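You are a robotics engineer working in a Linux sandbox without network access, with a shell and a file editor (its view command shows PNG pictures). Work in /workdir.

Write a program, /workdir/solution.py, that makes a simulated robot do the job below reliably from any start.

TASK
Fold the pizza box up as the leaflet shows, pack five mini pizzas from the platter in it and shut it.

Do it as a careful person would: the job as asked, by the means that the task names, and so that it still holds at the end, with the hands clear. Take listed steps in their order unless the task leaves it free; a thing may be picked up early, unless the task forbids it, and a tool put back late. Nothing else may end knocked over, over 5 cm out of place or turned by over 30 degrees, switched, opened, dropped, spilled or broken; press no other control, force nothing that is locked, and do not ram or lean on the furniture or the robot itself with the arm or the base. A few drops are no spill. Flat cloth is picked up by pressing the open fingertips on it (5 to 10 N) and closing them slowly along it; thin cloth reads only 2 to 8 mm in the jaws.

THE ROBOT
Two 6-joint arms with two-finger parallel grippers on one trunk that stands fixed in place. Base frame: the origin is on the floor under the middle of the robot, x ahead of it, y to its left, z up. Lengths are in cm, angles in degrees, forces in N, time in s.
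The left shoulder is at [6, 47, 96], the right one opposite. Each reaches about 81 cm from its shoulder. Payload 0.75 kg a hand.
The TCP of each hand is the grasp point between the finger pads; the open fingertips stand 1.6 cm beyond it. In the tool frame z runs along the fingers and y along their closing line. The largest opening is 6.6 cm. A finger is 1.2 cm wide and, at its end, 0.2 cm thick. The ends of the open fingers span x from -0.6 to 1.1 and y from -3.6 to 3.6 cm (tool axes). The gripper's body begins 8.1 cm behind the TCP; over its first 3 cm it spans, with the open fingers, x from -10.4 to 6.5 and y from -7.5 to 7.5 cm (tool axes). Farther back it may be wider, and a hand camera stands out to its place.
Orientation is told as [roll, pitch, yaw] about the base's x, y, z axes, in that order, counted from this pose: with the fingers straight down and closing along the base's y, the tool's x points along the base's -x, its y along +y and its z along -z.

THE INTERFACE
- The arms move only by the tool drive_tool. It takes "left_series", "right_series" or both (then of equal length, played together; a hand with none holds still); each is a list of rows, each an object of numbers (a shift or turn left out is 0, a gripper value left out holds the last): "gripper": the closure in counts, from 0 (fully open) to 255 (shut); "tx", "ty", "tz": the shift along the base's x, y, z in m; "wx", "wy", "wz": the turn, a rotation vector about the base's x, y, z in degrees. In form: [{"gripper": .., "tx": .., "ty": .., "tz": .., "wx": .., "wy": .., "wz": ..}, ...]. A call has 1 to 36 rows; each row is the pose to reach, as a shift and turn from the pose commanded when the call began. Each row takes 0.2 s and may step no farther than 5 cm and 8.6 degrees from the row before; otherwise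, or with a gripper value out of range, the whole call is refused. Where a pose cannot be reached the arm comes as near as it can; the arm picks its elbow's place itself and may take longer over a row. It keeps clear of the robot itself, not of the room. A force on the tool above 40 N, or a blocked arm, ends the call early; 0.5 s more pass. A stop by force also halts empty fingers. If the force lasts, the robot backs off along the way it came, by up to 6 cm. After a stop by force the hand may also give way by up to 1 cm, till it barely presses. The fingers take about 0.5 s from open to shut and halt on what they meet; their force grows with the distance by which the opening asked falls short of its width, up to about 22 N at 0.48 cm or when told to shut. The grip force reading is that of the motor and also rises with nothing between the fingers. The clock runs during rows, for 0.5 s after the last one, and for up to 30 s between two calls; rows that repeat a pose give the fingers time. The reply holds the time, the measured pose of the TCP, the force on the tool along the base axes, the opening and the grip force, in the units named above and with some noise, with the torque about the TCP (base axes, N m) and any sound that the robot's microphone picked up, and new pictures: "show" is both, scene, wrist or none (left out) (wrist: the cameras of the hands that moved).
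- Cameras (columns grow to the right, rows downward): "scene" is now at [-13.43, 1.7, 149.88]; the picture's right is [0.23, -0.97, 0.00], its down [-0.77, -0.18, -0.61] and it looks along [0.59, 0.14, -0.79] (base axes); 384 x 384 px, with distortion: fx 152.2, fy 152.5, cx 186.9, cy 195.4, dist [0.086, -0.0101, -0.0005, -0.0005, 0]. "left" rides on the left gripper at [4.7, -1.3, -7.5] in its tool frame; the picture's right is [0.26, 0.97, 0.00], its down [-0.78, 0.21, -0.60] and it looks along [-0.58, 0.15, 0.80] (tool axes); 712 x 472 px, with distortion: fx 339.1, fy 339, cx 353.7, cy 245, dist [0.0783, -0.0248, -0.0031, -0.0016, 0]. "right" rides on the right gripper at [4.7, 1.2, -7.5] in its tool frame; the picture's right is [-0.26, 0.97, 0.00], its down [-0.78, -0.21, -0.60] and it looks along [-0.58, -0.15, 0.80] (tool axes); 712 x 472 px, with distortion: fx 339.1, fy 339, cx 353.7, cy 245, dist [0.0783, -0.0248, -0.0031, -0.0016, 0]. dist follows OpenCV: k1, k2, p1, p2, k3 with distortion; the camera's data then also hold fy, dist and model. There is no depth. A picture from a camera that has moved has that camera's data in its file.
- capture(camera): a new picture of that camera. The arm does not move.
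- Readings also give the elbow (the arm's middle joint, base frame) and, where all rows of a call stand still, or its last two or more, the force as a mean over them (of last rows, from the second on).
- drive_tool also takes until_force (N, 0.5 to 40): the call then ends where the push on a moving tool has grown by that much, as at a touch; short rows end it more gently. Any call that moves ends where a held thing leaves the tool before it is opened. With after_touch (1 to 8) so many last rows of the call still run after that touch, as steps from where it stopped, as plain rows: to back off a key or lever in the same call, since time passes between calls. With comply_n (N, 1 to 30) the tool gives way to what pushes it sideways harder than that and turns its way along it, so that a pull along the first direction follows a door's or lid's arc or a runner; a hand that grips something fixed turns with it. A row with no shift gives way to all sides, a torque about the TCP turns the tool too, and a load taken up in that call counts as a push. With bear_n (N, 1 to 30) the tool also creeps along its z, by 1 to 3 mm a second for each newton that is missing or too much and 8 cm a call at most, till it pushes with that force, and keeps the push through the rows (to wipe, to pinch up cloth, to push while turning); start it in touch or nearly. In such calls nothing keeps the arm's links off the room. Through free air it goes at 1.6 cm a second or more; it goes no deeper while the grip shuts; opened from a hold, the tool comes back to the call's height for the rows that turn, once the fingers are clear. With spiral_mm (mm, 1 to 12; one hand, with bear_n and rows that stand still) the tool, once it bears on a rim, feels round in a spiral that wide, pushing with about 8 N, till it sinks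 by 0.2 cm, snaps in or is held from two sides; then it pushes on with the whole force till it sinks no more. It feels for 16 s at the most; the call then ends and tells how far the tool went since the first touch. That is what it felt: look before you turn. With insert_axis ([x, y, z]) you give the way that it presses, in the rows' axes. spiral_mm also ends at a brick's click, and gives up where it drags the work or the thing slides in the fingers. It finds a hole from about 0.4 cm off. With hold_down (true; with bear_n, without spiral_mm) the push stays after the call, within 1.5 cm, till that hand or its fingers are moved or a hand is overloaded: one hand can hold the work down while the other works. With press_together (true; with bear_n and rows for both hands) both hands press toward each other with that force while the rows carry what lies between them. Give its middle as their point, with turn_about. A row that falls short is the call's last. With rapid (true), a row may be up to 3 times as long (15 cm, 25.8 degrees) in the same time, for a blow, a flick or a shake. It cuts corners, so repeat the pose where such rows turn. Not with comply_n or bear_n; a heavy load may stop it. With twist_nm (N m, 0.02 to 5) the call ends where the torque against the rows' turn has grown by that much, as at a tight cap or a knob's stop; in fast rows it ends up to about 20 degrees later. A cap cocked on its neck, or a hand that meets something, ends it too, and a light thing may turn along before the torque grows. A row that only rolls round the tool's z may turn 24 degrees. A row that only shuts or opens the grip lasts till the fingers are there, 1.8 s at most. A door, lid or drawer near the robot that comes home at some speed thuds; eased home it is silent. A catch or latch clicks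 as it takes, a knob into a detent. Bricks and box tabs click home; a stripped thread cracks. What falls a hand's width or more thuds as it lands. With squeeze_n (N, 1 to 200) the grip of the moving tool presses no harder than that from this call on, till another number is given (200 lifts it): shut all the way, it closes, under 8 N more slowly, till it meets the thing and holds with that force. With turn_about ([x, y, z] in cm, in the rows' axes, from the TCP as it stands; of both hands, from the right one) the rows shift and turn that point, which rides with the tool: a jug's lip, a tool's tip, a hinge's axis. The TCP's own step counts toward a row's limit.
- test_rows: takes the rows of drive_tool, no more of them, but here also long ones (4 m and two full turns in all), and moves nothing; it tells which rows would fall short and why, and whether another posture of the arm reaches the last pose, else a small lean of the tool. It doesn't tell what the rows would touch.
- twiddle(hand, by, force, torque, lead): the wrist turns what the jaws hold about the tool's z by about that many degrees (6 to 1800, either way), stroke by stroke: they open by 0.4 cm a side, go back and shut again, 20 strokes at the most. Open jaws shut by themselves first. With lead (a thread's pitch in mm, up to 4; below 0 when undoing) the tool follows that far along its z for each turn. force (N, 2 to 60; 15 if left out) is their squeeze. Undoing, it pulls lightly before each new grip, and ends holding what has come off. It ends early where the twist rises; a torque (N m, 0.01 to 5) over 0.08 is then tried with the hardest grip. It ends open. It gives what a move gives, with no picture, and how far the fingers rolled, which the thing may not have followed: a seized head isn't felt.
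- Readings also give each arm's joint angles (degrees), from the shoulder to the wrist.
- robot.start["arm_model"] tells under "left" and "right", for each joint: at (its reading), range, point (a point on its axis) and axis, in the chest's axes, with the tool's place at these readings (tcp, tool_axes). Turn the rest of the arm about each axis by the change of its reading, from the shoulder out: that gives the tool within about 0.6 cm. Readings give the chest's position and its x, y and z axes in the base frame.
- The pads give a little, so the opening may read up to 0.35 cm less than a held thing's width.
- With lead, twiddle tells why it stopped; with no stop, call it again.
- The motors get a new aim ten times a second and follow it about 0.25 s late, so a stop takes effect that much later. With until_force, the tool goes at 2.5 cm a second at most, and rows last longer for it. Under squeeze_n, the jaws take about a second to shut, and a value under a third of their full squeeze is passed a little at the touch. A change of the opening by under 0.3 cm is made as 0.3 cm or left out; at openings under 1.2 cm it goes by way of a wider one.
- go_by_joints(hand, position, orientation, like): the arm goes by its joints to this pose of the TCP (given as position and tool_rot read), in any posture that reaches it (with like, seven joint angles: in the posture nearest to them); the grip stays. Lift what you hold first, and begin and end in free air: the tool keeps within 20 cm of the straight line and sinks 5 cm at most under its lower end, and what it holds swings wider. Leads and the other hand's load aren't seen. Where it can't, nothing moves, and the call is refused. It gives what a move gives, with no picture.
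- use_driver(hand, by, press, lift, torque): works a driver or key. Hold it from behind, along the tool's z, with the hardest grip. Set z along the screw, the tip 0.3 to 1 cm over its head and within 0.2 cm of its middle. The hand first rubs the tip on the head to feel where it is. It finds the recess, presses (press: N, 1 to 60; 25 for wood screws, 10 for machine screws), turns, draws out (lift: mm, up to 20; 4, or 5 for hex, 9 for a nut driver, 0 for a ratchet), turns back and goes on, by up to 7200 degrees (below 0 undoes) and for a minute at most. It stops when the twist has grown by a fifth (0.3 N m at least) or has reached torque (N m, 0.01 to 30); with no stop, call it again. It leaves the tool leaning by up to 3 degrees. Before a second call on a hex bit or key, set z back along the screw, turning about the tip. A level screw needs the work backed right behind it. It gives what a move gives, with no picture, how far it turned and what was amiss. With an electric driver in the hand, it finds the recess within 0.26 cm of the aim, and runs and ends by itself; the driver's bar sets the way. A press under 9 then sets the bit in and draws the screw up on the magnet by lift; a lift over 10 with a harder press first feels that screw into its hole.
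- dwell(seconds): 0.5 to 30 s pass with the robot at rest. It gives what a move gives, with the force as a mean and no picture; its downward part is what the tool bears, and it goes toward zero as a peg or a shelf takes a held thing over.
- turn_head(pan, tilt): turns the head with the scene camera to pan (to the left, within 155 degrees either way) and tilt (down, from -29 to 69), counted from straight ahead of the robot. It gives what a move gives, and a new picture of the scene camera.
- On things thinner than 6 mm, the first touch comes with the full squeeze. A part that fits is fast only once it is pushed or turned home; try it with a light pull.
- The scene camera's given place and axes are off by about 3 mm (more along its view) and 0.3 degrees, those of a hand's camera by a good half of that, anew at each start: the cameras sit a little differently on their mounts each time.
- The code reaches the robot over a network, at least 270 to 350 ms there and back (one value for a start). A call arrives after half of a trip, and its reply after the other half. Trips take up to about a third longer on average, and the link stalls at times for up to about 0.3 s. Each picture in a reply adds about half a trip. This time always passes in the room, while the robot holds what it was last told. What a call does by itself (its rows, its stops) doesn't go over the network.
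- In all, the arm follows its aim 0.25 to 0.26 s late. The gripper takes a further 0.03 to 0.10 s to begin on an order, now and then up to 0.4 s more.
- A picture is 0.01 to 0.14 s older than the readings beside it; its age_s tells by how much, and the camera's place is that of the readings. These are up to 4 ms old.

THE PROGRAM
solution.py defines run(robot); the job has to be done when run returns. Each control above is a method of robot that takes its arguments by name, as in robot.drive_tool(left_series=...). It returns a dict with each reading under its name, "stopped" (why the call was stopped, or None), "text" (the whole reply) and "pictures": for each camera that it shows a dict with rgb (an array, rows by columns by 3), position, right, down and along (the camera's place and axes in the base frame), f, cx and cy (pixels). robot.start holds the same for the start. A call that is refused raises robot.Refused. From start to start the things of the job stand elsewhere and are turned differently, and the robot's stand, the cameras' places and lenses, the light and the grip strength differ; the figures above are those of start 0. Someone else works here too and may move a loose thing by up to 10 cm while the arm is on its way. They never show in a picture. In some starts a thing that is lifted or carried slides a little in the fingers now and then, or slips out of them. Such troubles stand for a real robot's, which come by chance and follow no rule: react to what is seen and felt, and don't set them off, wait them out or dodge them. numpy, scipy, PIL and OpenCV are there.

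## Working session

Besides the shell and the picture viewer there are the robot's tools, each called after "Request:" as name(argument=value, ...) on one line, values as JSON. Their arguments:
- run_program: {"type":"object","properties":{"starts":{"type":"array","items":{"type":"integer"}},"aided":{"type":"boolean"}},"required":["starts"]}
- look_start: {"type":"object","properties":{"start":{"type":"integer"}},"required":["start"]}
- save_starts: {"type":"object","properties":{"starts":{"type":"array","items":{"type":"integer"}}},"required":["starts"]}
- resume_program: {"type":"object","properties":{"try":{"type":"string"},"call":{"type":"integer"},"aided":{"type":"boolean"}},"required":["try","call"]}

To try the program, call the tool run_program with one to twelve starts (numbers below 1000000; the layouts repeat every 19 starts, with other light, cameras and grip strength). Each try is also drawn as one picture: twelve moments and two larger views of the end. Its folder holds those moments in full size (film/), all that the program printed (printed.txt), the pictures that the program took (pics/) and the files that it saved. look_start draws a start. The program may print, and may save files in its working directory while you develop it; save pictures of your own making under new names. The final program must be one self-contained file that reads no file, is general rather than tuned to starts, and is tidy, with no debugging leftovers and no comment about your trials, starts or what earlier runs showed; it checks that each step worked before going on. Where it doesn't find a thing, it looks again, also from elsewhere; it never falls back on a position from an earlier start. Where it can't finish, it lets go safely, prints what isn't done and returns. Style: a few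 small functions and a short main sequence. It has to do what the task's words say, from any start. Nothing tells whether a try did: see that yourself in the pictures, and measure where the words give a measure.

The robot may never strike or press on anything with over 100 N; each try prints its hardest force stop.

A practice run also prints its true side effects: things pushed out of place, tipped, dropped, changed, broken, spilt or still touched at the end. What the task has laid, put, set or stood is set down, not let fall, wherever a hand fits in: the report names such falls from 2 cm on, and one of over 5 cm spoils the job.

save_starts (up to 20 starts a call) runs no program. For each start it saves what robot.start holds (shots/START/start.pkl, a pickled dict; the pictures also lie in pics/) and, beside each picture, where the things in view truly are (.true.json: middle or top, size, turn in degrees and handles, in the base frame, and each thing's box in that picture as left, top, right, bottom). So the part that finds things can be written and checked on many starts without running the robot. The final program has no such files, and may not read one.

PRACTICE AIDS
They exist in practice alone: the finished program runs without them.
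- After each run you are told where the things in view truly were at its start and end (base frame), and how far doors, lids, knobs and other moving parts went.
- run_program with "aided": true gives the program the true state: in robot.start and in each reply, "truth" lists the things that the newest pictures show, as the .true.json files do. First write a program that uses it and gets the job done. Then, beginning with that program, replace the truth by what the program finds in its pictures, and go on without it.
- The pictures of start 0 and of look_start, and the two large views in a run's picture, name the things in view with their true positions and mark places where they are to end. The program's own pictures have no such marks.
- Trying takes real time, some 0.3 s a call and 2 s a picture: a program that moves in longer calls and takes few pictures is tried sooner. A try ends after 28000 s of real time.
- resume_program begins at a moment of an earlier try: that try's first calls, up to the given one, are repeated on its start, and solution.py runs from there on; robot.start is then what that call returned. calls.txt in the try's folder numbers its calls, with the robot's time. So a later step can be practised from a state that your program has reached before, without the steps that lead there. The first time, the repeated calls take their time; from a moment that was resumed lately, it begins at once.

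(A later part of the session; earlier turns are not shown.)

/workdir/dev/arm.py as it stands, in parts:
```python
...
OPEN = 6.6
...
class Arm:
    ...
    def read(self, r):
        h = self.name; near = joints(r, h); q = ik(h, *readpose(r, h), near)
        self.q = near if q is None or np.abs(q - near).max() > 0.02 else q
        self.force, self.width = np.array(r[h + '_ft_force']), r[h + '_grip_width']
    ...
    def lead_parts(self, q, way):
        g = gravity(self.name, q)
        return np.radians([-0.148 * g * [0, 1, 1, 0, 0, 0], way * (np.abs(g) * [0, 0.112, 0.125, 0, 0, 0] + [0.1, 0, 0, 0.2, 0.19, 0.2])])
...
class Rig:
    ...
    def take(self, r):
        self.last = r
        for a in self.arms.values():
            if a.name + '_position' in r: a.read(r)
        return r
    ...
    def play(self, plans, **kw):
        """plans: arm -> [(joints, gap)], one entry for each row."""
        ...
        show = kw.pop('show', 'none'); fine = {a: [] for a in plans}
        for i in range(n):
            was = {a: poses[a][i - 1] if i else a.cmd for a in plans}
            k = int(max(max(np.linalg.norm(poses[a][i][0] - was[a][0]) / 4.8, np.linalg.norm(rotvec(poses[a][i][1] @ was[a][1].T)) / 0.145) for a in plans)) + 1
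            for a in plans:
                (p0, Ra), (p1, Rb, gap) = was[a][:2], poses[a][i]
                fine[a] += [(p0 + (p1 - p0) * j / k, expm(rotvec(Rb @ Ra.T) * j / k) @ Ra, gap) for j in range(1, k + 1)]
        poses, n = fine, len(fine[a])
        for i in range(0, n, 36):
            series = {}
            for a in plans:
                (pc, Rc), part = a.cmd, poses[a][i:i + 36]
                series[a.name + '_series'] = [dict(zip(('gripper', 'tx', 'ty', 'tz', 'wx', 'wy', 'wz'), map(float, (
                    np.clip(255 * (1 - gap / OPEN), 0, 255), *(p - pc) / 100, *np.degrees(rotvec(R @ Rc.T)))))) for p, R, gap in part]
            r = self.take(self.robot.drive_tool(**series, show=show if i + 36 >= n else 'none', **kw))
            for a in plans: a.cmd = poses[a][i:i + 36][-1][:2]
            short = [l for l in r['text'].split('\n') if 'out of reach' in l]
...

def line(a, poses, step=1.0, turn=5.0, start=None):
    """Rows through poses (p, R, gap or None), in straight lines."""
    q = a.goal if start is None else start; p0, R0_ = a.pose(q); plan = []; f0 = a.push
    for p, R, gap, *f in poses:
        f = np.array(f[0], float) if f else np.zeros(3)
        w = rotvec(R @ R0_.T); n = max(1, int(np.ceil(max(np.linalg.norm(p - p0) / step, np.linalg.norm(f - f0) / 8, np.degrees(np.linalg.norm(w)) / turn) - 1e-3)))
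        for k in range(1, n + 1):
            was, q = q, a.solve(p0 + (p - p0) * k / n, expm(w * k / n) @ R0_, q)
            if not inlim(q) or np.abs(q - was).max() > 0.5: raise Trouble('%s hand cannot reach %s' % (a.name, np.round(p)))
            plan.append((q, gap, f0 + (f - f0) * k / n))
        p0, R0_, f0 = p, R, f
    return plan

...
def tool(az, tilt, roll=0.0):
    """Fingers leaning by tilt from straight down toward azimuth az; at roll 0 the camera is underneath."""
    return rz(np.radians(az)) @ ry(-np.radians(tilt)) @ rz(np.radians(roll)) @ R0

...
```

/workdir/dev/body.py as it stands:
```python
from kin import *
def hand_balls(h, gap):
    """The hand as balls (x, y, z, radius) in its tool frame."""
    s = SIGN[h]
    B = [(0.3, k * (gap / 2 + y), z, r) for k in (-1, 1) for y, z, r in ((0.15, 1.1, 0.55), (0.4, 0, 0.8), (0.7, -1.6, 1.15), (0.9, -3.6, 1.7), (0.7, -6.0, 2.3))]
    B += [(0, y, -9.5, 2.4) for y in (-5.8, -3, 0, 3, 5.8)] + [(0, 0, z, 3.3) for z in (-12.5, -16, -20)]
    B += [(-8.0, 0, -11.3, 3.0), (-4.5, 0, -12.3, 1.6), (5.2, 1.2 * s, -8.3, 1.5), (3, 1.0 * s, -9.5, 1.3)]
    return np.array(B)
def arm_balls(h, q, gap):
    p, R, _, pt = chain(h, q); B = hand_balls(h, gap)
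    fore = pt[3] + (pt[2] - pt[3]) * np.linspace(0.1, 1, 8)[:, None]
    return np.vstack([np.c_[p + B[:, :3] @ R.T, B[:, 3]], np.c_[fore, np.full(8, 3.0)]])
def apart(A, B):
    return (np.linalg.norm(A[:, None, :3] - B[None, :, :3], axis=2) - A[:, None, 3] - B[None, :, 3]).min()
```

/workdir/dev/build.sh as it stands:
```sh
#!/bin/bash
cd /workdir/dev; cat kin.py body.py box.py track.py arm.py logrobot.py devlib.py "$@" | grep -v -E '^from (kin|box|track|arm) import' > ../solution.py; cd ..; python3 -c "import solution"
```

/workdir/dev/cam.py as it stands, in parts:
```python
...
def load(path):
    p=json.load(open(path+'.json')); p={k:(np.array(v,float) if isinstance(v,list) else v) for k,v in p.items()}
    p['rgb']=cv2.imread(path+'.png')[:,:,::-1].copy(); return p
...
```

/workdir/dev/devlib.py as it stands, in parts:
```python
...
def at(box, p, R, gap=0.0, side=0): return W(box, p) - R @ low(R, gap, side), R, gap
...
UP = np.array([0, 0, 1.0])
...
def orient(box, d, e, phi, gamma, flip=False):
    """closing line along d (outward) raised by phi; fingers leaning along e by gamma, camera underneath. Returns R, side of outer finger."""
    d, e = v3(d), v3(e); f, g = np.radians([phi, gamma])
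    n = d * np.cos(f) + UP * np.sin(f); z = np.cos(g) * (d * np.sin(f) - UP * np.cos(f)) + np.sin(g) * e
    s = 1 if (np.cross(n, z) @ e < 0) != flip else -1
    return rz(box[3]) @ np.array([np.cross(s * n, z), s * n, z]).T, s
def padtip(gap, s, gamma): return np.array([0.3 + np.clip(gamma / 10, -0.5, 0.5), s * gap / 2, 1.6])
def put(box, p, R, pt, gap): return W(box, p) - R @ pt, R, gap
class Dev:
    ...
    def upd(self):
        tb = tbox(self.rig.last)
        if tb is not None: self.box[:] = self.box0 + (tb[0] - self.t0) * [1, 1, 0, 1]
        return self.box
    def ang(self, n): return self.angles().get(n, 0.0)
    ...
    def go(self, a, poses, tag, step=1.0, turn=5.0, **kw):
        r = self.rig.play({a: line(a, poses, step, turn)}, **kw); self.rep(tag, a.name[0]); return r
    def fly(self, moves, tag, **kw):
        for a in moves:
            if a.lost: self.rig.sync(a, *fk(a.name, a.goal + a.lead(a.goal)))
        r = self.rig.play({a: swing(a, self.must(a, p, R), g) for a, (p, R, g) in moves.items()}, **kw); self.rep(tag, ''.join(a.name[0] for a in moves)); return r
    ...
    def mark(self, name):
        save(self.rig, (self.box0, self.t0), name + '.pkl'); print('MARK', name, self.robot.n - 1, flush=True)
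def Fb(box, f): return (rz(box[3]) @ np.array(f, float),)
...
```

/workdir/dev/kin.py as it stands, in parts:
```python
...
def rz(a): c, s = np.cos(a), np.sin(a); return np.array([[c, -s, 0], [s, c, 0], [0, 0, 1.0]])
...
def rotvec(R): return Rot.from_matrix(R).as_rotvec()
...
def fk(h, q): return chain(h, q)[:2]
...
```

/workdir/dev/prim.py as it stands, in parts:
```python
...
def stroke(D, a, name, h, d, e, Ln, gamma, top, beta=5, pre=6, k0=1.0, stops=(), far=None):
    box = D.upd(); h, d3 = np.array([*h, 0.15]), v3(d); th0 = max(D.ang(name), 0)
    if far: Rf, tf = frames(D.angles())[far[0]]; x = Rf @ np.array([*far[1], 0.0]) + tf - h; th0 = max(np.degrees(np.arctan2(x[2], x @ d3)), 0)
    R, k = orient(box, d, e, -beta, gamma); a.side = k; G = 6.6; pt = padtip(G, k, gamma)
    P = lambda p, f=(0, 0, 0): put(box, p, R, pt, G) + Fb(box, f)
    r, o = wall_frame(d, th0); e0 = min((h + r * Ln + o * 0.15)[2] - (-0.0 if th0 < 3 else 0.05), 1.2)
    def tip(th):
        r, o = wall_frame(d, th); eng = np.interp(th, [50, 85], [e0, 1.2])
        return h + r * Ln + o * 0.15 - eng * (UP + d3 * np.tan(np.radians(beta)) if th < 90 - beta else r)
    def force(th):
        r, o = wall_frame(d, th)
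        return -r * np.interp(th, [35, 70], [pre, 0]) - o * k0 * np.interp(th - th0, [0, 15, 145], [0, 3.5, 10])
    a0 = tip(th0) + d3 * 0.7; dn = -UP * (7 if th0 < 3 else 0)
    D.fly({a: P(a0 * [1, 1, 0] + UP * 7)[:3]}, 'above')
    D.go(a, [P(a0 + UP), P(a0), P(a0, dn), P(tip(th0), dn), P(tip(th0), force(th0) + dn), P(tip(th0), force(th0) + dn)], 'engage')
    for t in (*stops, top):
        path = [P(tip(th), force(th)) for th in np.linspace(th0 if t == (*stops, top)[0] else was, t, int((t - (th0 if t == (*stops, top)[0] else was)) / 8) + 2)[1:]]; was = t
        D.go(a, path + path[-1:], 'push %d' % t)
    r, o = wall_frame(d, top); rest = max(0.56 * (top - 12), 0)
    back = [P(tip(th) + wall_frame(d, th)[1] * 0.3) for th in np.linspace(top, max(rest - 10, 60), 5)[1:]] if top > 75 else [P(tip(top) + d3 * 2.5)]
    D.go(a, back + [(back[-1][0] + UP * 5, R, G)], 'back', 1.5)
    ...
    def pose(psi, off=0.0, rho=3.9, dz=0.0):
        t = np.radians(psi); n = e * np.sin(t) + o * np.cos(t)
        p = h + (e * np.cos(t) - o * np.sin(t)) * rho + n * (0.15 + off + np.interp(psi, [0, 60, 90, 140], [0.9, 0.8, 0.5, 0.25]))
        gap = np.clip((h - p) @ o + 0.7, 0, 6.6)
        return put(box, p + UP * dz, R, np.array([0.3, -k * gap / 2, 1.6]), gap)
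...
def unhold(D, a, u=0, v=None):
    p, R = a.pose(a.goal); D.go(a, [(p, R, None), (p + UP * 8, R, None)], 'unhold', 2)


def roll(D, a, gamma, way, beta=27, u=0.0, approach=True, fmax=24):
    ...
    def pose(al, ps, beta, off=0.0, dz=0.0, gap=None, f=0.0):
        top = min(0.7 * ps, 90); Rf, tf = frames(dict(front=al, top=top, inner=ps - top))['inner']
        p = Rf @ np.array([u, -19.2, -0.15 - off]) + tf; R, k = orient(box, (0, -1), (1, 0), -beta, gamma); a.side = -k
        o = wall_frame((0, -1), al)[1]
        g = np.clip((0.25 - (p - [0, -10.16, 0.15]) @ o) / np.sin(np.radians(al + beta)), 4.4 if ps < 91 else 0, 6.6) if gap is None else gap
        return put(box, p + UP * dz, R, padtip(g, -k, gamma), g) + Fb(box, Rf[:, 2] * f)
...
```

View /workdir/tmp/a.png

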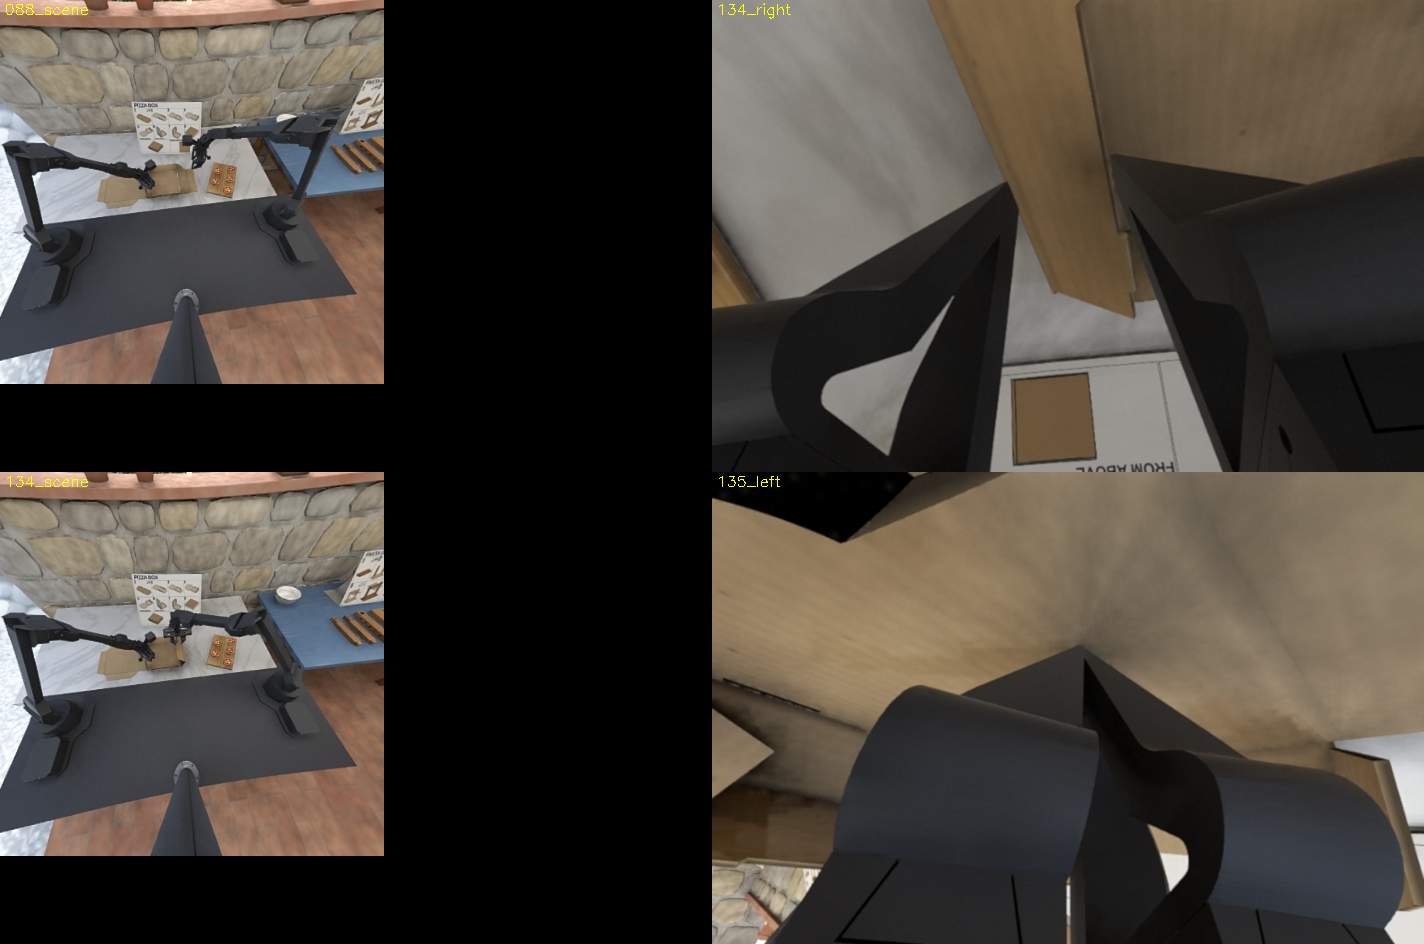

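```bash
cd /workdir/dev
python3 - <<'E'
s=open('prim.py').read()
s=s.replace("""    D.go(a, [P(a0 + UP), P(a0), P(a0, dn), P(tip(th0), dn), P(tip(th0), force(th0) + dn), P(tip(th0), force(th0) + dn)], 'engage')
""","""    if th0 < 3:
        t0, f0 = tip(th0), force(th0)
        D.go(a, [P(a0 + UP), P(a0), P(a0 - UP * 0.2), P(t0 - UP * 0.2), P(t0 - UP * 0.2, f0)] + [P(t0 + UP * z, f0) for z in np.linspace(-0.2, 0.6, 9)], 'engage'); th0 = np.degrees(0.6 / Ln)
    else: D.go(a, [P(a0 + UP), P(a0), P(tip(th0)), P(tip(th0), force(th0)), P(tip(th0), force(th0))], 'engage')
""")
s=s.replace("top = min(0.7 * ps, 90)","top = min(max(ps / 2, ps - 12), 90)")
s+='''
def grasp(D, a, s, v, gamma, th=93, press=6):
    box = D.upd(); R, k = orient(box, (s, 0), (0, -1), th - 90, gamma); a.side = 0
    P = lambda du, z, g, f=0: put(box, [s * (9.65 + du), v, z], R, np.array([0.3, 0, 1.6]), g) + Fb(box, [0, 0, -f])
    D.fly({a: P(0.8, 8, 5.0)[:3]}, 'above')
    D.go(a, [P(0.8, 1.3, 5.0), P(0.4, 1.3, 3.0), P(0.1, 1.3, 1.5), P(-0.05, 1.3, 0.0), P(-0.05, 1.3, 0.0), P(-0.05, 1.3, 0.0), P(-0.05, 1.3, 0.0, press)], 'grasp')
def ungrasp(D, a, s):
    p, R = a.pose(a.goal); out = rz(D.box[3]) @ np.array([s * 0.8, 0, 0])
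    D.go(a, [(p, R, 0.0), (p, R, 2.0), (p + out, R, 5.0), (p + out, R, 5.0), (p + out + UP * 7, R, 5.0)], 'ungrasp', 1.5)
'''
open('prim.py','w').write(s)
E
cat > exp14.py <<'E'
def run(robot):
    D = Dev(robot, 1500, '/workdir/runs/020_start12/fears.pkl'); L, Rr, box = D.L, D.R, D.box
    D.known.update({'side+': 71, 'side-': 74})
    far = ('inner', (0, -20.2))
    for _ in range(3):
        stroke(D, Rr, 'front', (0, -10.16), (0, -1), (1, 0), 10.04, 5, 88, beta=20, pre=4, k0=0.5, far=far)
        if D.ang('front') > 25: break
    else: return
    unhold(D, L); grasp(D, L, 1, 4, 25); D.mark('front')
    roll(D, Rr, 5, [(88, 20, 27), (88, 50, 27), (88, 70, 27), (88, 82, 27)]); D.mark('roof')
    ungrasp(D, L, 1); grasp(D, L, -1, 4, 25); D.mark('second')
    roll(D, Rr, 5, [(88, 95, 26), (88, 110, 24), (89, 122, 20), (90, 135, 15), (90, 150, 10), (90, 165, 5), (90, 180, 0)], approach=False)
    ungrasp(D, L, -1); D.fly({L: at(box, [0, 14, 14], tool(-90, 25), 6.6), Rr: at(box, [0, -20, 14], tool(80, 25), 6.6)}, 'away', show='both'); D.mark('rolled')
E
./build.sh prim.py exp14.py
```

```text
(no output)
```

Request:
resume_program(try="020_start12", call=62, aided=true)

```text
start 12: the program ran to its end; ended at 271 s after 34 calls; force stops 0; side effects: none; picture: runs/022_start12/film.png
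truly, at the start (base frame, cm): pizza box middle [40.1, 6.6, 74.1], turned -1.0 degrees; mini pizza middle [35.9, -25.5, 76.0], turned -84.0 degrees; pizza box inside top [40.1, 6.8, 74.3], turned -1.0 degrees; mini pizza middle [43.7, -29.0, 76.0], turned 136.0 degrees; mini pizza middle [28.6, -31.5, 76.0], turned -14.0 degrees; mini pizza middle [44.2, -38.4, 76.0], turned 66.0 degrees; mini pizza middle [36.4, -35.0, 76.0], turned -154.0 degrees; pizza box left front ear middle [27.9, -5.9, 74.1], turned to -0.0 degrees (shut 90.0, open 0.0); pizza box left side middle [28.1, 6.8, 74.1], turned to 0.0 degrees (shut 90.0, open 0.0); pizza box front wall middle [39.9, -6.0, 74.1], turned to -0.0 degrees (shut 90.0, open 0.0); pizza box wall top middle [39.9, -8.7, 74.1], turned to -0.0 degrees (shut 90.0, open 0.0); pizza box inner wall middle [39.9, -11.4, 74.1], turned to 0.0 degrees (shut 90.0, open 0.0); pizza box left back ear middle [28.3, 19.3, 74.1], turned to 0.0 degrees (shut 90.0, open 0.0); pizza box right front ear middle [52.0, -6.3, 74.1], turned to -0.0 degrees (shut 90.0, open 0.0); pizza box back wall middle [40.3, 19.2, 74.1], turned to -0.0 degrees (shut 90.0, open 0.0); pizza box right side middle [52.2, 6.4, 74.1], turned to 0.0 degrees (shut 90.0, open 0.0)
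truly, at the end (base frame, cm): pizza box middle [40.2, 6.2, 74.2], turned -1.0 degrees; mini pizza middle [35.9, -25.5, 76.0], turned -84.0 degrees; pizza box inside top [40.2, 6.4, 74.3], turned -1.0 degrees; mini pizza middle [43.7, -29.0, 76.0], turned 136.0 degrees; mini pizza middle [28.6, -31.5, 76.0], turned -14.0 degrees; mini pizza middle [44.2, -38.4, 76.0], turned 66.0 degrees; mini pizza middle [36.4, -35.0, 76.0], turned -154.0 degrees; pizza box inner wall middle [39.9, -4.8, 80.0], turned to 32.5 degrees (shut 90.0, open 0.0); pizza box wall top middle [39.9, -6.8, 78.3], turned to 57.1 degrees (shut 90.0, open 0.0); pizza box left back ear middle [32.6, 16.5, 77.2], turned to 84.2 degrees (shut 90.0, open 0.0); pizza box right back ear middle [48.3, 16.6, 77.2], turned to 74.5 degrees (shut 90.0, open 0.0); pizza box back wall middle [40.4, 18.8, 74.2], turned to -0.0 degrees (shut 90.0, open 0.0); pizza box front wall middle [39.9, -5.4, 76.1], turned to 52.0 degrees (shut 90.0, open 0.0); pizza box right front ear middle [47.7, -4.6, 77.3], turned to 73.8 degrees (shut 90.0, open 0.0); pizza box left front ear middle [32.4, -4.2, 77.2], turned to 75.5 degrees (shut 90.0, open 0.0); pizza box lid middle [40.6, 30.9, 74.1], turned to 0.0 degrees (shut 90.0, open 0.0)
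truly, parts that move: pizza box left front ear turns from 90 (shut) to 0 (open) degrees: -0 at the start, -6.6 to 140.4 on the way, 75.5 at the end; pizza box left side turns from 90 (shut) to 0 (open) degrees: 0 at the start, 0 to 92 on the way, 74.1 at the end; pizza box front wall turns from 90 (shut) to 0 (open) degrees: -0 at the start, -0 to 90.6 on the way, 52 at the end; pizza box wall top turns from 90 (shut) to 0 (open) degrees: -0 at the start, -0 to 98.5 on the way, 57.1 at the end; pizza box inner wall turns from 90 (shut) to 0 (open) degrees: 0 at the start, 0 to 59.9 on the way, 32.5 at the end; pizza box left back ear turns from 90 (shut) to 0 (open) degrees: 0 at the start, 0 to 84.4 on the way, 84.2 at the end; pizza box right front ear turns from 90 (shut) to 0 (open) degrees: -0 at the start, -0.5 to 141.7 on the way, 73.8 at the end; pizza box back wall turns from 90 (shut) to 0 (open) degrees: -0 at the start, -0 to 0.4 on the way, -0 at the end
4 -0.04] F[ 0 -1  9] w0.2/23| box [-0.3 -0.4  0.1] 0 t0 bear-:84 fear+:90 fear-:90 front:90 inner:10 side+:88 side-:92 top:69
MARK second 20
21 roll 88 95 | r [ 0.04 -6.04  4.95] e[ 0.04  0.05 -0.08] F[-6 -4  6] w4.9/1| box [-0.1 -0.5  0.1] -1 t0 bear-:84 fear+:90 fear-:90 front:90 inner:10 side+:89 side-:92 top:85
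22 roll 88 110 | r [ 0.03 -6.26  3.96] e[ 0.03 -0.03 -0.05] F[-7 -5  7] w4.6/1| box [-0.1 -0.5  0.1] -1 t0 bear-:84 fear+:90 fear-:90 front:90 inner:13 side+:90 side-:92 top:97
23 roll 89 122 | r [ 0.11 -6.41  3.31] e[0.11 0.01 0.05] F[-7 -5  7] w4.3/1| box [-0.1 -0.5  0.1] -1 t0 bear-:84 fear+:90 fear-:90 front:90 inner:23 side+:90 side-:92 top:98
stopped: stopped in row 1 (right hand): the held thing left the tool; the commanded pose is now the measured one
24 roll 90 135 | r [ 0.21 -6.78  2.7 ] e[0. 0. 0.] F[4 5 4] w3.6/2| box [-0.1 -0.6  0.1] -1 t0 bear-:84 fear+:90 fear-:90 front:90 inner:34 side+:90 side-:92 top:98
stopped: stopped in row 2 (right hand): the held thing left the tool; the commanded pose is now the measured one
25 roll 90 150 | r [ 0.19 -7.28  2.39] e[0. 0. 0.] F[-2 -2  2] w3.0/2| box [-0.1 -0.6  0.2] -1 t0 bear-:84 fear+:90 fear-:90 front:90 inner:45 side+:90 side-:92 top:97
26 roll 90 165 | r [ 0.3  -7.87  2.14] e[0.3  0.33 0.57] F[-4 -4  9] w2.2/7| box [ 0.  -0.5  0.2] -1 t0 bear-:84 fear+:90 fear-:90 front:90 inner:58 side+:90 side-:92 top:98
27 roll 90 180 | r [ 0.22 -7.99  2.1 ] e[0.22 0.7  0.71] F[-3 -2  8] w2.1/22| box [-0.1 -0.6  0.1] -1 t0 bear-:84 fear+:90 fear-:90 front:90 inner:59 side+:90 side-:92 top:98
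28 squeeze | r [ 0.22 -8.01  2.11] e[0.22 0.64 0.72] F[-3 -4  8] w2.1/21| box [-0.1 -0.6  0.1] -1 t0 bear-:84 fear+:90 fear-:90 front:90 inner:59 side+:90 side-:92 top:98
29 open | r [-0.1  -7.84  1.48] e[-0.1   0.37  0.09] F[-4 -4  4] w3.0/1| box [-0.1 -0.7  0.2] -2 t0 bear-:84 fear+:90 fear-:90 front:90 inner:60 side+:90 side-:92 top:97
30 up | r [-0.33 -8.24  8.27] e[-0.33 -0.08 -0.12] F[ 0  1 -4] w3.1/0| box [-0.3 -1.   0.2] -3 t0 bear+:74 bear-:84 fear-:89 front:52 inner:32 side+:72 side-:92 top:57
31 ungrasp | l [-7.89  4.8   7.74] e[-0.1   0.19 -0.16] F[ 1  0 -4] w5.0/0| box [-0.2 -1.   0.2] -3 t0 bear+:74 bear-:84 fear-:76 front:52 inner:32 side+:72 side-:74 top:57
34 away | l [ 0.22 14.02 13.97] e[ 0.22  0.02 -0.03] F[ 1  0 -4] w6.6/0| r [ -3.29 -19.35  14.12] e[ 0.06 -0.04  0.12] F[ 7  5 -1] w6.6/0| box [-0.2 -1.   0.2] -3 t0 bear+:74 bear-:84 fear+:74 fear-:76 front:52 inner:32 top:57
MARK rolled 34
```

```bash
cd /workdir; sed -n '1,22p' runs/022_start12/printed.txt | cut -c1-200 | sed 's/bear+:7. //; s/bear-:84//'; python3 - <<'E'
import sys; sys.path.insert(0,'dev')
import pickle
f=open('runs/022_start12/log.pkl','rb')
try:
    while True:
        d=pickle.load(f)
        if d['n'] in (24,28): print(d['rep']['text'][:900]); print([ (k) for k in d['rep']])
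except EOFError: pass
E
```

```text
1 above | r [ -0.04 -21.29   6.81] e[-0.04 -0.16 -0.1 ] F[-1 -1  2] w6.6/0| box [-0.1 -0.5  0.1] -1 t0  fear+:73 side+:71 side-:74
2 engage | r [  0.13 -20.29   0.61] e[0.14 0.15 0.09] F[ 4  0 -5] w6.6/0| box [-0.1 -0.4  0.1] -1 t0  fear+:73 fear-:73 front:2 side-:74
3 push 88 | r [ -0.51 -10.16   9.14] e[-0.51  0.69  0.24] F[-6 -7  1] w6.6/0| box [-0.1 -0.4  0.1] -1 t0  fear+:73 fear-:73 side+:71 side-:74 top:1
4 back | r [  0.08 -15.57  13.24] e[0.08 0.11 0.05] F[ 1  1 -4] w6.6/0| box [-0.1 -0.4  0.1] -1 t0  fear+:73 fear-:73 side+:71 side-:74 top:1
5 above | r [  0.19 -20.94   7.24] e[0.19 0.12 0.33] F[ 5  4 -2] w6.6/0| box [-0.1 -0.5  0.1] -1 t0  fear+:73 inner:1 side+:71 side-:74 top:1
6 engage | r [  0.05 -20.29   0.55] e[0.05 0.07 0.04] F[ 4 -1 -6] w6.6/0| box [-0.1 -0.5  0.1] -1 t0  fear+:73 fear-:73 front:2 inner:1 side-:74 top:1
7 push 88 | r [  0.04 -10.64   9.22] e[0.04 0.21 0.32] F[-5 -8  2] w6.6/0| box [-0.1 -0.5  0.1] -1 t0  fear+:86 front:82 inner:7 side+:68 side-:70 top:8
8 back | r [  0.11 -15.73  13.24] e[ 0.11 -0.11  0.18] F[ 2  2 -4] w6.6/0| box [-0.1 -0.5  0.1] -1 t0  fear+:73 front:39 inner:1 side+:68 side-:70 top:1
9 unhold | l [-0.13  4.95  8.2 ] e[-0.13 -0.05 -0.1 ] F[-1  1 -4] w0.0/18| box [ 0.  -0.5  0.2] -1 t0  fear+:73 front:39 inner:1 side+:68 side-:70 top:1
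10 above | l [7.96 4.64 7.51] e[ 0.09  0.19 -0.14] F[-8  5  2] w5.0/0| box [-0.1 -0.5  0.2] -1 t0  fear+:73 fear-:73 front:39 inner:1 side+:68 top:1
11 grasp | l [9.76 4.44 1.41] e[ 0.27 -0.01  0.33] F[ 5 -2 13] w0.2/23| box [ 0.1 -0.5  0.1] -2 t0  fear+:88 fear-:73 front:35 inner:1 side+:92 top:1
MARK front 11
12 above | r [  0.1  -18.65   7.98] e[0.1  0.04 0.12] F[ 6  4 -2] w4.4/0| box [-0.1 -0.5  0.1] -1 t0 fear+:88 fear-:73 front:35 inner:1 side+:92 top:1
13 wall up | r [  0.   -10.93   9.06] e[ 0.   -0.03 -0.11] F[-6 -7  1] w4.3/0| box [-0.1 -0.5  0.1] -1 t0  fear+:89 fear-:87 front:84 inner:4 side+:92 top:4
14 roll 88 20 | r [-0.04 -9.52  9.03] e[-0.04  0.02 -0.09] F[-5 -8  0] w4.3/0| box [-0.1 -0.5  0.1] -1 t0 fear+:90 fear-:92 front:90 inner:6 side+:92 side-:69 top:7
15 roll 88 50 | r [-0.03 -7.57  8.12] e[-0.03 -0.07  0.03] F[-5 -8  4] w4.4/0| box [-0.1 -0.5  0.1] -1 t0 fear+:90 fear-:100 front:91 inner:13 side+:92 side-:69 top:30
16 roll 88 70 | r [-0.04 -6.56  6.91] e[-0.04  0.06  0.06] F[-5 -8  6] w4.4/0| box [-0.1 -0.5  0.1] -1 t0 fear+:90 fear-:111 front:91 inner:13 side+:92 side-:73 top:53
17 roll 88 82 | r [-0.04 -6.14  6.19] e[-0.04  0.06  0.16] F[-6 -8  8] w4.9/0| box [-0.1 -0.5  0.1] -1 t0 fear+:90 fear-:117 front:91 inner:13 side+:92 side-:79 top:64
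MARK roof 17
18 ungrasp | l [7.59 4.54 7.89] e[ 0.07 -0.04 -0.07] F[ 1 -1 -4] w5.0/0| box [-0.1 -0.4  0.1] -1 t0 fear+:90 fear-:118 front:90 inner:13 side+:92 side-:79 top:66
19 above | l [-7.76  4.35  7.57] e[ 0.08 -0.1  -0.09] F[ 4 -5 -2] w5.0/0| box [-0.1 -0.5  0.1] -1 t0  fear+:90 fear-:118 front:91 inner:12 side+:91 side-:80 top:67
20 grasp | l [-9.78  4.6   1.04] e[-0.28  0.14 -0.04] F[ 0 -1  9] w0.2/23| box [-0.3 -0.4  0.1] 0 t0  fear+:90 fear-:90 front:90 inner:10 side+:88 side-:92 top:69
clock: 251.4
left_position: [31.16, 11.06, 76.99]
left_tool_rot: [-4.7, -25.5, -83.4]
left_ft_force: [-0.2, -0.2, 1.9]
left_torque: [-0.29, 0.02, 0.04]
left_grip_width: 0.2
left_finger_force: 22.4
left_joint angles: [46.5, 29.4, 0.0, 114.6, 48.0, 25.8, -79.9]
left_elbow: [19.7, 32.59, 119.17]
right_position: [41.41, -2.65, 77.44]
right_tool_rot: [13.0, -4.1, -1.1]
right_ft_force: [3.9, 5.0, 4.0]
right_torque: [-0.11, 0.13, 0.08]
right_grip_width: 3.59
right_finger_force: 2.2
right_joint angles: [49.6, 48.0, 0.0, 71.5, 6.9, 48.1, 46.2]
right_elbow: [23.01, -26.99, 111.6]
right joints allow a turn about the tool's z of: [130.0, -220.0]
chest position: [-0.02, -0.01, 96.0]
chest axes: [[1.0, 0.0, 0.0002], [0.0, 1.0, 0.0], [-0.0002, 0.0, 1.0]]
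head pan, tilt: [-8.0, 59.3]
stopped in row 1 (right hand): the held thing left the tool; the commanded pose is now the measured one
['stopped', 'text', 'clock', 'left_position', 'left_tool_rot', 'left_ft_force', 'left_torque', 'left_grip_width', 'left_finger_force', 'left_joint angles', 'left_elbow', 'right_position', 'right_tool_rot', 'right_ft_force', 'right_torque', 'right_grip_width', 'right_finger_force', 'right_joint angles', 'right_elbow', "right joints allow a turn about the tool's z of", 'chest position', 'chest axes', 'head pan, tilt', 'stopped in row 1 (right hand)', 'truth', 'pictures']
clock: 257.4
left_position: [31.15, 11.05, 76.97]
left_tool_rot: [-4.6, -25.4, -83.4]
left_ft_force: [-2.0, 0.0, -0.3]
left_mean force: [0.0, 0.0, -0.29]
left_torque: [0.0, -0.07, 0.08]
left_grip_width: 0.2
left_finger_force: 23.0
left_joint angles: [46.6, 29.3, 0.0, 114.6, 47.6, 25.7, -79.5]
left_elbow: [19.7, 32.49, 119.2]
right_position: [41.62, -3.05, 77.58]
right_tool_rot: [-0.8, -6.2, -1.2]
right_ft_force: [-2.6, -4.1, 8.4]
right_mean force: [-3.05, -3.02, 8.03]
right_torque: [0.71, 0.05, -0.11]
right_grip_width: 2.11
right_finger_force: 20.7
right_joint angles: [52.9, 53.9, 0.0, 58.5, -6.1, 64.7, 56.5]
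right_elbow: [22.7, -24.92, 108.9]
right joints allow a turn about the tool's z of: [120.0, -230.0]
chest position: [-0.01, -0.01, 96.0]
chest axes: [[1.0, 0.0, 0.0001], [0.0, 1.0, 0.0], [-0.0001, 0.0, 1.0]]
head pan, tilt: [-8.0, 59.3]
['stopped', 'text', 'clock', 'left_position', 'left_tool_rot', 'left_ft_force', 'left_mean force', 'left_torque', 'left_grip_width', 'left_finger_force', 'left_joint angles', 'left_elbow', 'right_position', 'right_tool_rot', 'right_ft_force', 'right_mean force', 'right_torque', 'right_grip_width', 'right_finger_force', 'right_joint angles', 'right_elbow', "right joints allow a turn about the tool's z of", 'chest position', 'chest axes', 'head pan, tilt', 'truth', 'pictures']
```

```bash
cd /workdir/dev
python3 - <<'E'
s=open('arm.py').read()
old=s[s.index("        for i in range(0, n, 36):"):s.index("def line(")]
new='''        i = 0
        for _ in range(n // 36 + 6):
            series, j = {}, min(i + 36, n)
            for a in plans:
                (pc, Rc), part = a.cmd, poses[a][i:j]
                series[a.name + '_series'] = [dict(zip(('gripper', 'tx', 'ty', 'tz', 'wx', 'wy', 'wz'), map(float, (
                    np.clip(255 * (1 - gap / OPEN), 0, 255), *(p - pc) / 100, *np.degrees(rotvec(R @ Rc.T)))))) for p, R, gap in part]
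            r = self.take(self.robot.drive_tool(**series, show=show if j == n else 'none', **kw))
            for a in plans: a.cmd = poses[a][j - 1][:2]
            short = [l for l in r['text'].split('\\n') if 'out of reach' in l]
            if short:
                print('short:', short)
                for a in plans: a.lost = True
            if r['stopped']:
                print('stopped:', r['stopped'][:70]); go_on = 'left the tool' in r['stopped']
                for a in self.arms.values():
                    if not (go_on and a in plans): a.goal, a.way, a.push = a.q.copy(), a.way * 0, np.zeros(3)
                    a.cmd = fk(a.name, a.q + (a.lead_parts(a.q, 0 * a.way) * a.soft).sum(0)); a.lost = True
                if not go_on: break
                j = i + int(r['stopped'].split('row ')[1].split()[0]) - 1
            i = j
            if i >= n: break
        return r

'''
s=s.replace(old,new); open('arm.py','w').write(s)
open('prim.py','a').write('''
def tuck(D, a, gamma, steps, u=0.0):
    box = D.box
    for z, beta, g, kw in steps:
        R, k = orient(box, (0, -1), (1, 0), -beta, gamma); a.side = -k
        p = put(box, [u, -10.31, z], R, padtip(max(g, 0.8), k, gamma), g)
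        D.go(a, [p] * 2, 'tuck %.1f %d %.1f' % (z, beta, g), 0.4, 3, **kw)
''')
E
cat > exp15.py <<'E'
def run(robot):
    D = Dev(robot, 1500, '/workdir/runs/022_start12/second.pkl'); L, Rr, box = D.L, D.R, D.box
    roll(D, Rr, 5, [(88, 95, 26), (89, 120, 20), (90, 130, 15)], approach=False)
    z = 1.8
    tuck(D, Rr, 5, [(z, 15, 3.2, {}), (z, 16, 2.6, {}), (z, 16, 2.1, {}), (z, 14, 1.5, {}), (z, 10, 0, {}), (z, 5, 0, {}), (z, 0, 0, {}), (z - 0.6, 0, 0, dict(squeeze_n=9)), (z - 0.6, 0, 3, dict(squeeze_n=200)), (8, 0, 3, {})])
    ungrasp(D, L, -1); D.fly({L: at(box, [0, 14, 14], tool(-90, 25), 6.6), Rr: at(box, [0, -20, 14], tool(80, 25), 6.6)}, 'away', show='both'); D.mark('rolled')
E
./build.sh prim.py exp15.py
```

```text
(no output)
```

Request:
resume_program(try="022_start12", call=82, aided=true)

```text
start 12: the program ran to its end; ended at 281 s after 20 calls; force stops 0; side effects: none; picture: runs/023_start12/film.png
truly, at the start (base frame, cm): pizza box middle [40.1, 6.6, 74.1], turned -1.0 degrees; mini pizza middle [35.9, -25.5, 76.0], turned -84.0 degrees; pizza box inside top [40.1, 6.8, 74.3], turned -1.0 degrees; mini pizza middle [43.7, -29.0, 76.0], turned 136.0 degrees; mini pizza middle [28.6, -31.5, 76.0], turned -14.0 degrees; mini pizza middle [44.2, -38.4, 76.0], turned 66.0 degrees; mini pizza middle [36.4, -35.0, 76.0], turned -154.0 degrees; pizza box left front ear middle [27.9, -5.9, 74.1], turned to -0.0 degrees (shut 90.0, open 0.0); pizza box left side middle [28.1, 6.8, 74.1], turned to 0.0 degrees (shut 90.0, open 0.0); pizza box front wall middle [39.9, -6.0, 74.1], turned to -0.0 degrees (shut 90.0, open 0.0); pizza box wall top middle [39.9, -8.7, 74.1], turned to -0.0 degrees (shut 90.0, open 0.0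); pizza box inner wall middle [39.9, -11.4, 74.1], turned to 0.0 degrees (shut 90.0, open 0.0); pizza box left back ear middle [28.3, 19.3, 74.1], turned to 0.0 degrees (shut 90.0, open 0.0); pizza box right front ear middle [52.0, -6.3, 74.1], turned to -0.0 degrees (shut 90.0, open 0.0); pizza box back wall middle [40.3, 19.2, 74.1], turned to -0.0 degrees (shut 90.0, open 0.0); pizza box right side middle [52.2, 6.4, 74.1], turned to 0.0 degrees (shut 90.0, open 0.0)
truly, at the end (base frame, cm): pizza box middle [40.5, 6.7, 74.2], turned 1.0 degrees; mini pizza middle [35.9, -25.5, 76.0], turned -84.0 degrees; pizza box inside top [40.5, 6.8, 74.3], turned 1.0 degrees; mini pizza middle [43.7, -29.0, 76.0], turned 136.0 degrees; mini pizza middle [28.6, -31.5, 76.0], turned -14.0 degrees; mini pizza middle [44.2, -38.4, 76.0], turned 66.0 degrees; mini pizza middle [36.4, -35.0, 76.0], turned -154.0 degrees; pizza box inner wall middle [40.6, -4.3, 80.0], turned to 35.0 degrees (shut 90.0, open 0.0); pizza box wall top middle [40.6, -6.3, 78.3], turned to 56.8 degrees (shut 90.0, open 0.0); pizza box right back ear middle [48.3, 17.3, 77.2], turned to 74.5 degrees (shut 90.0, open 0.0); pizza box left back ear middle [32.7, 16.7, 77.2], turned to 84.2 degrees (shut 90.0, open 0.0); pizza box back wall middle [40.4, 19.2, 74.2], turned to -0.0 degrees (shut 90.0, open 0.0); pizza box front wall middle [40.6, -5.0, 76.1], turned to 52.0 degrees (shut 90.0, open 0.0); pizza box left front ear middle [33.0, -4.0, 77.2], turned to 75.5 degrees (shut 90.0, open 0.0); pizza box right front ear middle [48.3, -3.9, 77.3], turned to 74.1 degrees (shut 90.0, open 0.0); pizza box lid middle [40.2, 31.3, 74.1], turned to 0.0 degrees (shut 90.0, open 0.0)
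truly, parts that move: pizza box left front ear turns from 90 (shut) to 0 (open) degrees: -0 at the start, -0 to 117.7 on the way, 75.5 at the end; pizza box left side turns from 90 (shut) to 0 (open) degrees: 0 at the start, 0 to 92 on the way, 74.1 at the end; pizza box front wall turns from 90 (shut) to 0 (open) degrees: -0 at the start, -0 to 90.6 on the way, 52 at the end; pizza box wall top turns from 90 (shut) to 0 (open) degrees: -0 at the start, -0 to 98.2 on the way, 56.8 at the end; pizza box inner wall turns from 90 (shut) to 0 (open) degrees: 0 at the start, 0 to 62.5 on the way, 35 at the end; pizza box left back ear turns from 90 (shut) to 0 (open) degrees: 0 at the start, 0 to 84.2 on the way, 84.2 at the end; pizza box right front ear turns from 90 (shut) to 0 (open) degrees: -0 at the start, -0 to 90.1 on the way, 74.1 at the end; pizza box back wall turns from 90 (shut) to 0 (open) degrees: -0 at the start, -0.1 to 0.6 on the way, -0 at the end
 fear+:90 fear-:90 front:90 inner:32 side+:90 side-:92 top:98
stopped: stopped in row 2 (right hand): the held thing left the tool; the comma
5 tuck 1.8 15 3.2 | r [ 0.13 -7.19  2.77] e[0.13 0.03 0.15] F[7 6 1] w3.2/6| box [-0.1 -0.6  0.1] -2 t0 bear+:74 fear+:90 fear-:90 front:90 inner:38 side+:90 side-:92 top:98
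stopped: stopped in row 2 (right hand): the held thing left the tool; the comma
7 tuck 1.8 16 2.6 | r [ 0.18 -7.79  2.76] e[0.18 0.04 0.25] F[ 5  5 -4] w2.6/5| box [ 0.  -0.5  0.2] -1 t0 bear+:74 fear+:90 fear-:90 front:89 inner:50 side+:90 side-:92 top:96
stopped: stopped in row 2 (right hand): the held thing left the tool; the comma
9 tuck 1.8 16 2.1 | r [ 0.19 -8.41  2.58] e[ 0.19 -0.02  0.23] F[ 8  9 -1] w1.9/6| box [ 0.  -0.5  0.2] -1 t0 bear+:74 fear+:90 fear-:90 front:89 inner:61 side+:90 side-:92 top:97
10 tuck 1.8 14 1.5 | r [ 0.1  -8.49  2.57] e[0.1  0.19 0.36] F[-7 -8  9] w1.9/14| box [-0.1 -0.6  0.2] -2 t0 bear+:74 fear+:90 fear-:90 front:89 inner:62 side+:90 side-:92 top:97
11 tuck 1.8 10 0.0 | r [ 0.1  -8.51  2.58] e[0.1  0.51 0.55] F[-6 -5  8] w1.8/23| box [-0.1 -0.6  0.1] -2 t0 bear+:74 fear+:90 fear-:90 front:89 inner:62 side+:90 side-:92 top:97
12 tuck 1.8 5 0.0 | r [ 0.11 -8.39  2.57] e[0.11 0.51 0.64] F[-6 -7 10] w1.8/23| box [-0.1 -0.6  0.1] -2 t0 bear+:74 fear+:90 fear-:90 front:89 inner:62 side+:90 side-:92 top:97
13 tuck 1.8 0 0.0 | r [ 0.12 -8.36  2.49] e[0.12 0.51 0.69] F[-6 -8  9] w1.8/22| box [-0.1 -0.6  0.1] -2 t0 bear+:74 fear+:90 fear-:90 front:89 inner:62 side+:90 side-:92 top:97
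14 tuck 1.2 0 0.0 | r [ 0.21 -8.26  2.45] e[0.21 0.59 1.25] F[ -9 -10  19] w1.9/11| box [ 0.  -0.6  0.1] -2 t0 bear+:74 fear+:90 fear-:90 front:89 inner:62 side+:90 side-:92 top:96
15 tuck 1.2 0 3.0 | r [-0.07 -7.19  1.06] e[-0.07 -0.02 -0.14] F[-7 -8  3] w3.0/1| box [ 0.  -0.6  0.2] -2 t0 bear+:74 fear+:90 fear-:90 front:89 inner:57 side+:90 side-:92 top:96
16 tuck 8.0 0 3.0 | r [-0.12 -7.21  7.79] e[-0.12 -0.06 -0.21] F[ 1  0 -4] w3.1/0| box [ 0.1 -0.5  0.3] -1 t1 bear+:74 fear+:74 fear-:89 front:52 inner:35 side+:72 side-:92 top:57
17 ungrasp | l [-7.9   4.79  7.63] e[-0.18  0.15 -0.26] F[ 0  0 -5] w5.0/0| box [ 0.1 -0.5  0.2] -1 t0 bear+:74 fear+:74 fear-:76 front:52 inner:35 side+:72 side-:74 top:57
20 away | l [ 0.22 14.01 14.01] e[0.22 0.01 0.01] F[ 0 -1 -4] w6.6/0| r [ -3.4  -19.33  14.03] e[-0.05 -0.02  0.03] F[ 6  6 -1] w6.6/0| box [ 0.1 -0.5  0.2] -1 t0 bear+:74 bear-:84 fear+:74 fear-:76 front:52 inner:35 top:57
MARK rolled 20
```

```bash
cd /workdir/dev; python3 - <<'E'
s=open('prim.py').read()
s=s.replace("p = put(box, [u, -10.31, z], R, padtip(max(g, 0.8), k, gamma), g)","p = put(box, [u, -10.31 + (5 - z) * np.tan(np.radians(min(beta, 0))), z], R, padtip(g if g else a.width + 0.1, k, gamma), g)")
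open('prim.py','w').write(s)
s=open('arm.py').read()
s=s.replace("print('stopped:', r['stopped'][:70]); go_on = 'left the tool' in r['stopped']","go_on = 'left the tool' in r['stopped']; print('(left)' if go_on else r['stopped'][:99])")
open('arm.py','w').write(s)
E
cat > exp15.py <<'E'
def run(robot):
    D = Dev(robot, 1500, '/workdir/runs/022_start12/second.pkl'); L, Rr, box = D.L, D.R, D.box
    roll(D, Rr, 5, [(88, 95, 26), (89, 120, 20), (90, 130, 15)], approach=False)
    z = 1.9
    tuck(D, Rr, 12, [(z, 5, 3.0, {}), (z + 0.1, -12, 3.0, {})] + [(z + 0.1, b, 0, {}) for b in (-12, -6, 0, 5, 10, 15, 5, 0, -6, -12, 0)] + [(z, 0, 3, {}), (8, 0, 3, {})])
    ungrasp(D, L, -1); D.fly({L: at(box, [0, 14, 14], tool(-90, 25), 6.6), Rr: at(box, [0, -20, 14], tool(80, 25), 6.6)}, 'away', show='both'); D.mark('rolled')
E
./build.sh prim.py exp15.py
```

```text
(no output)
```

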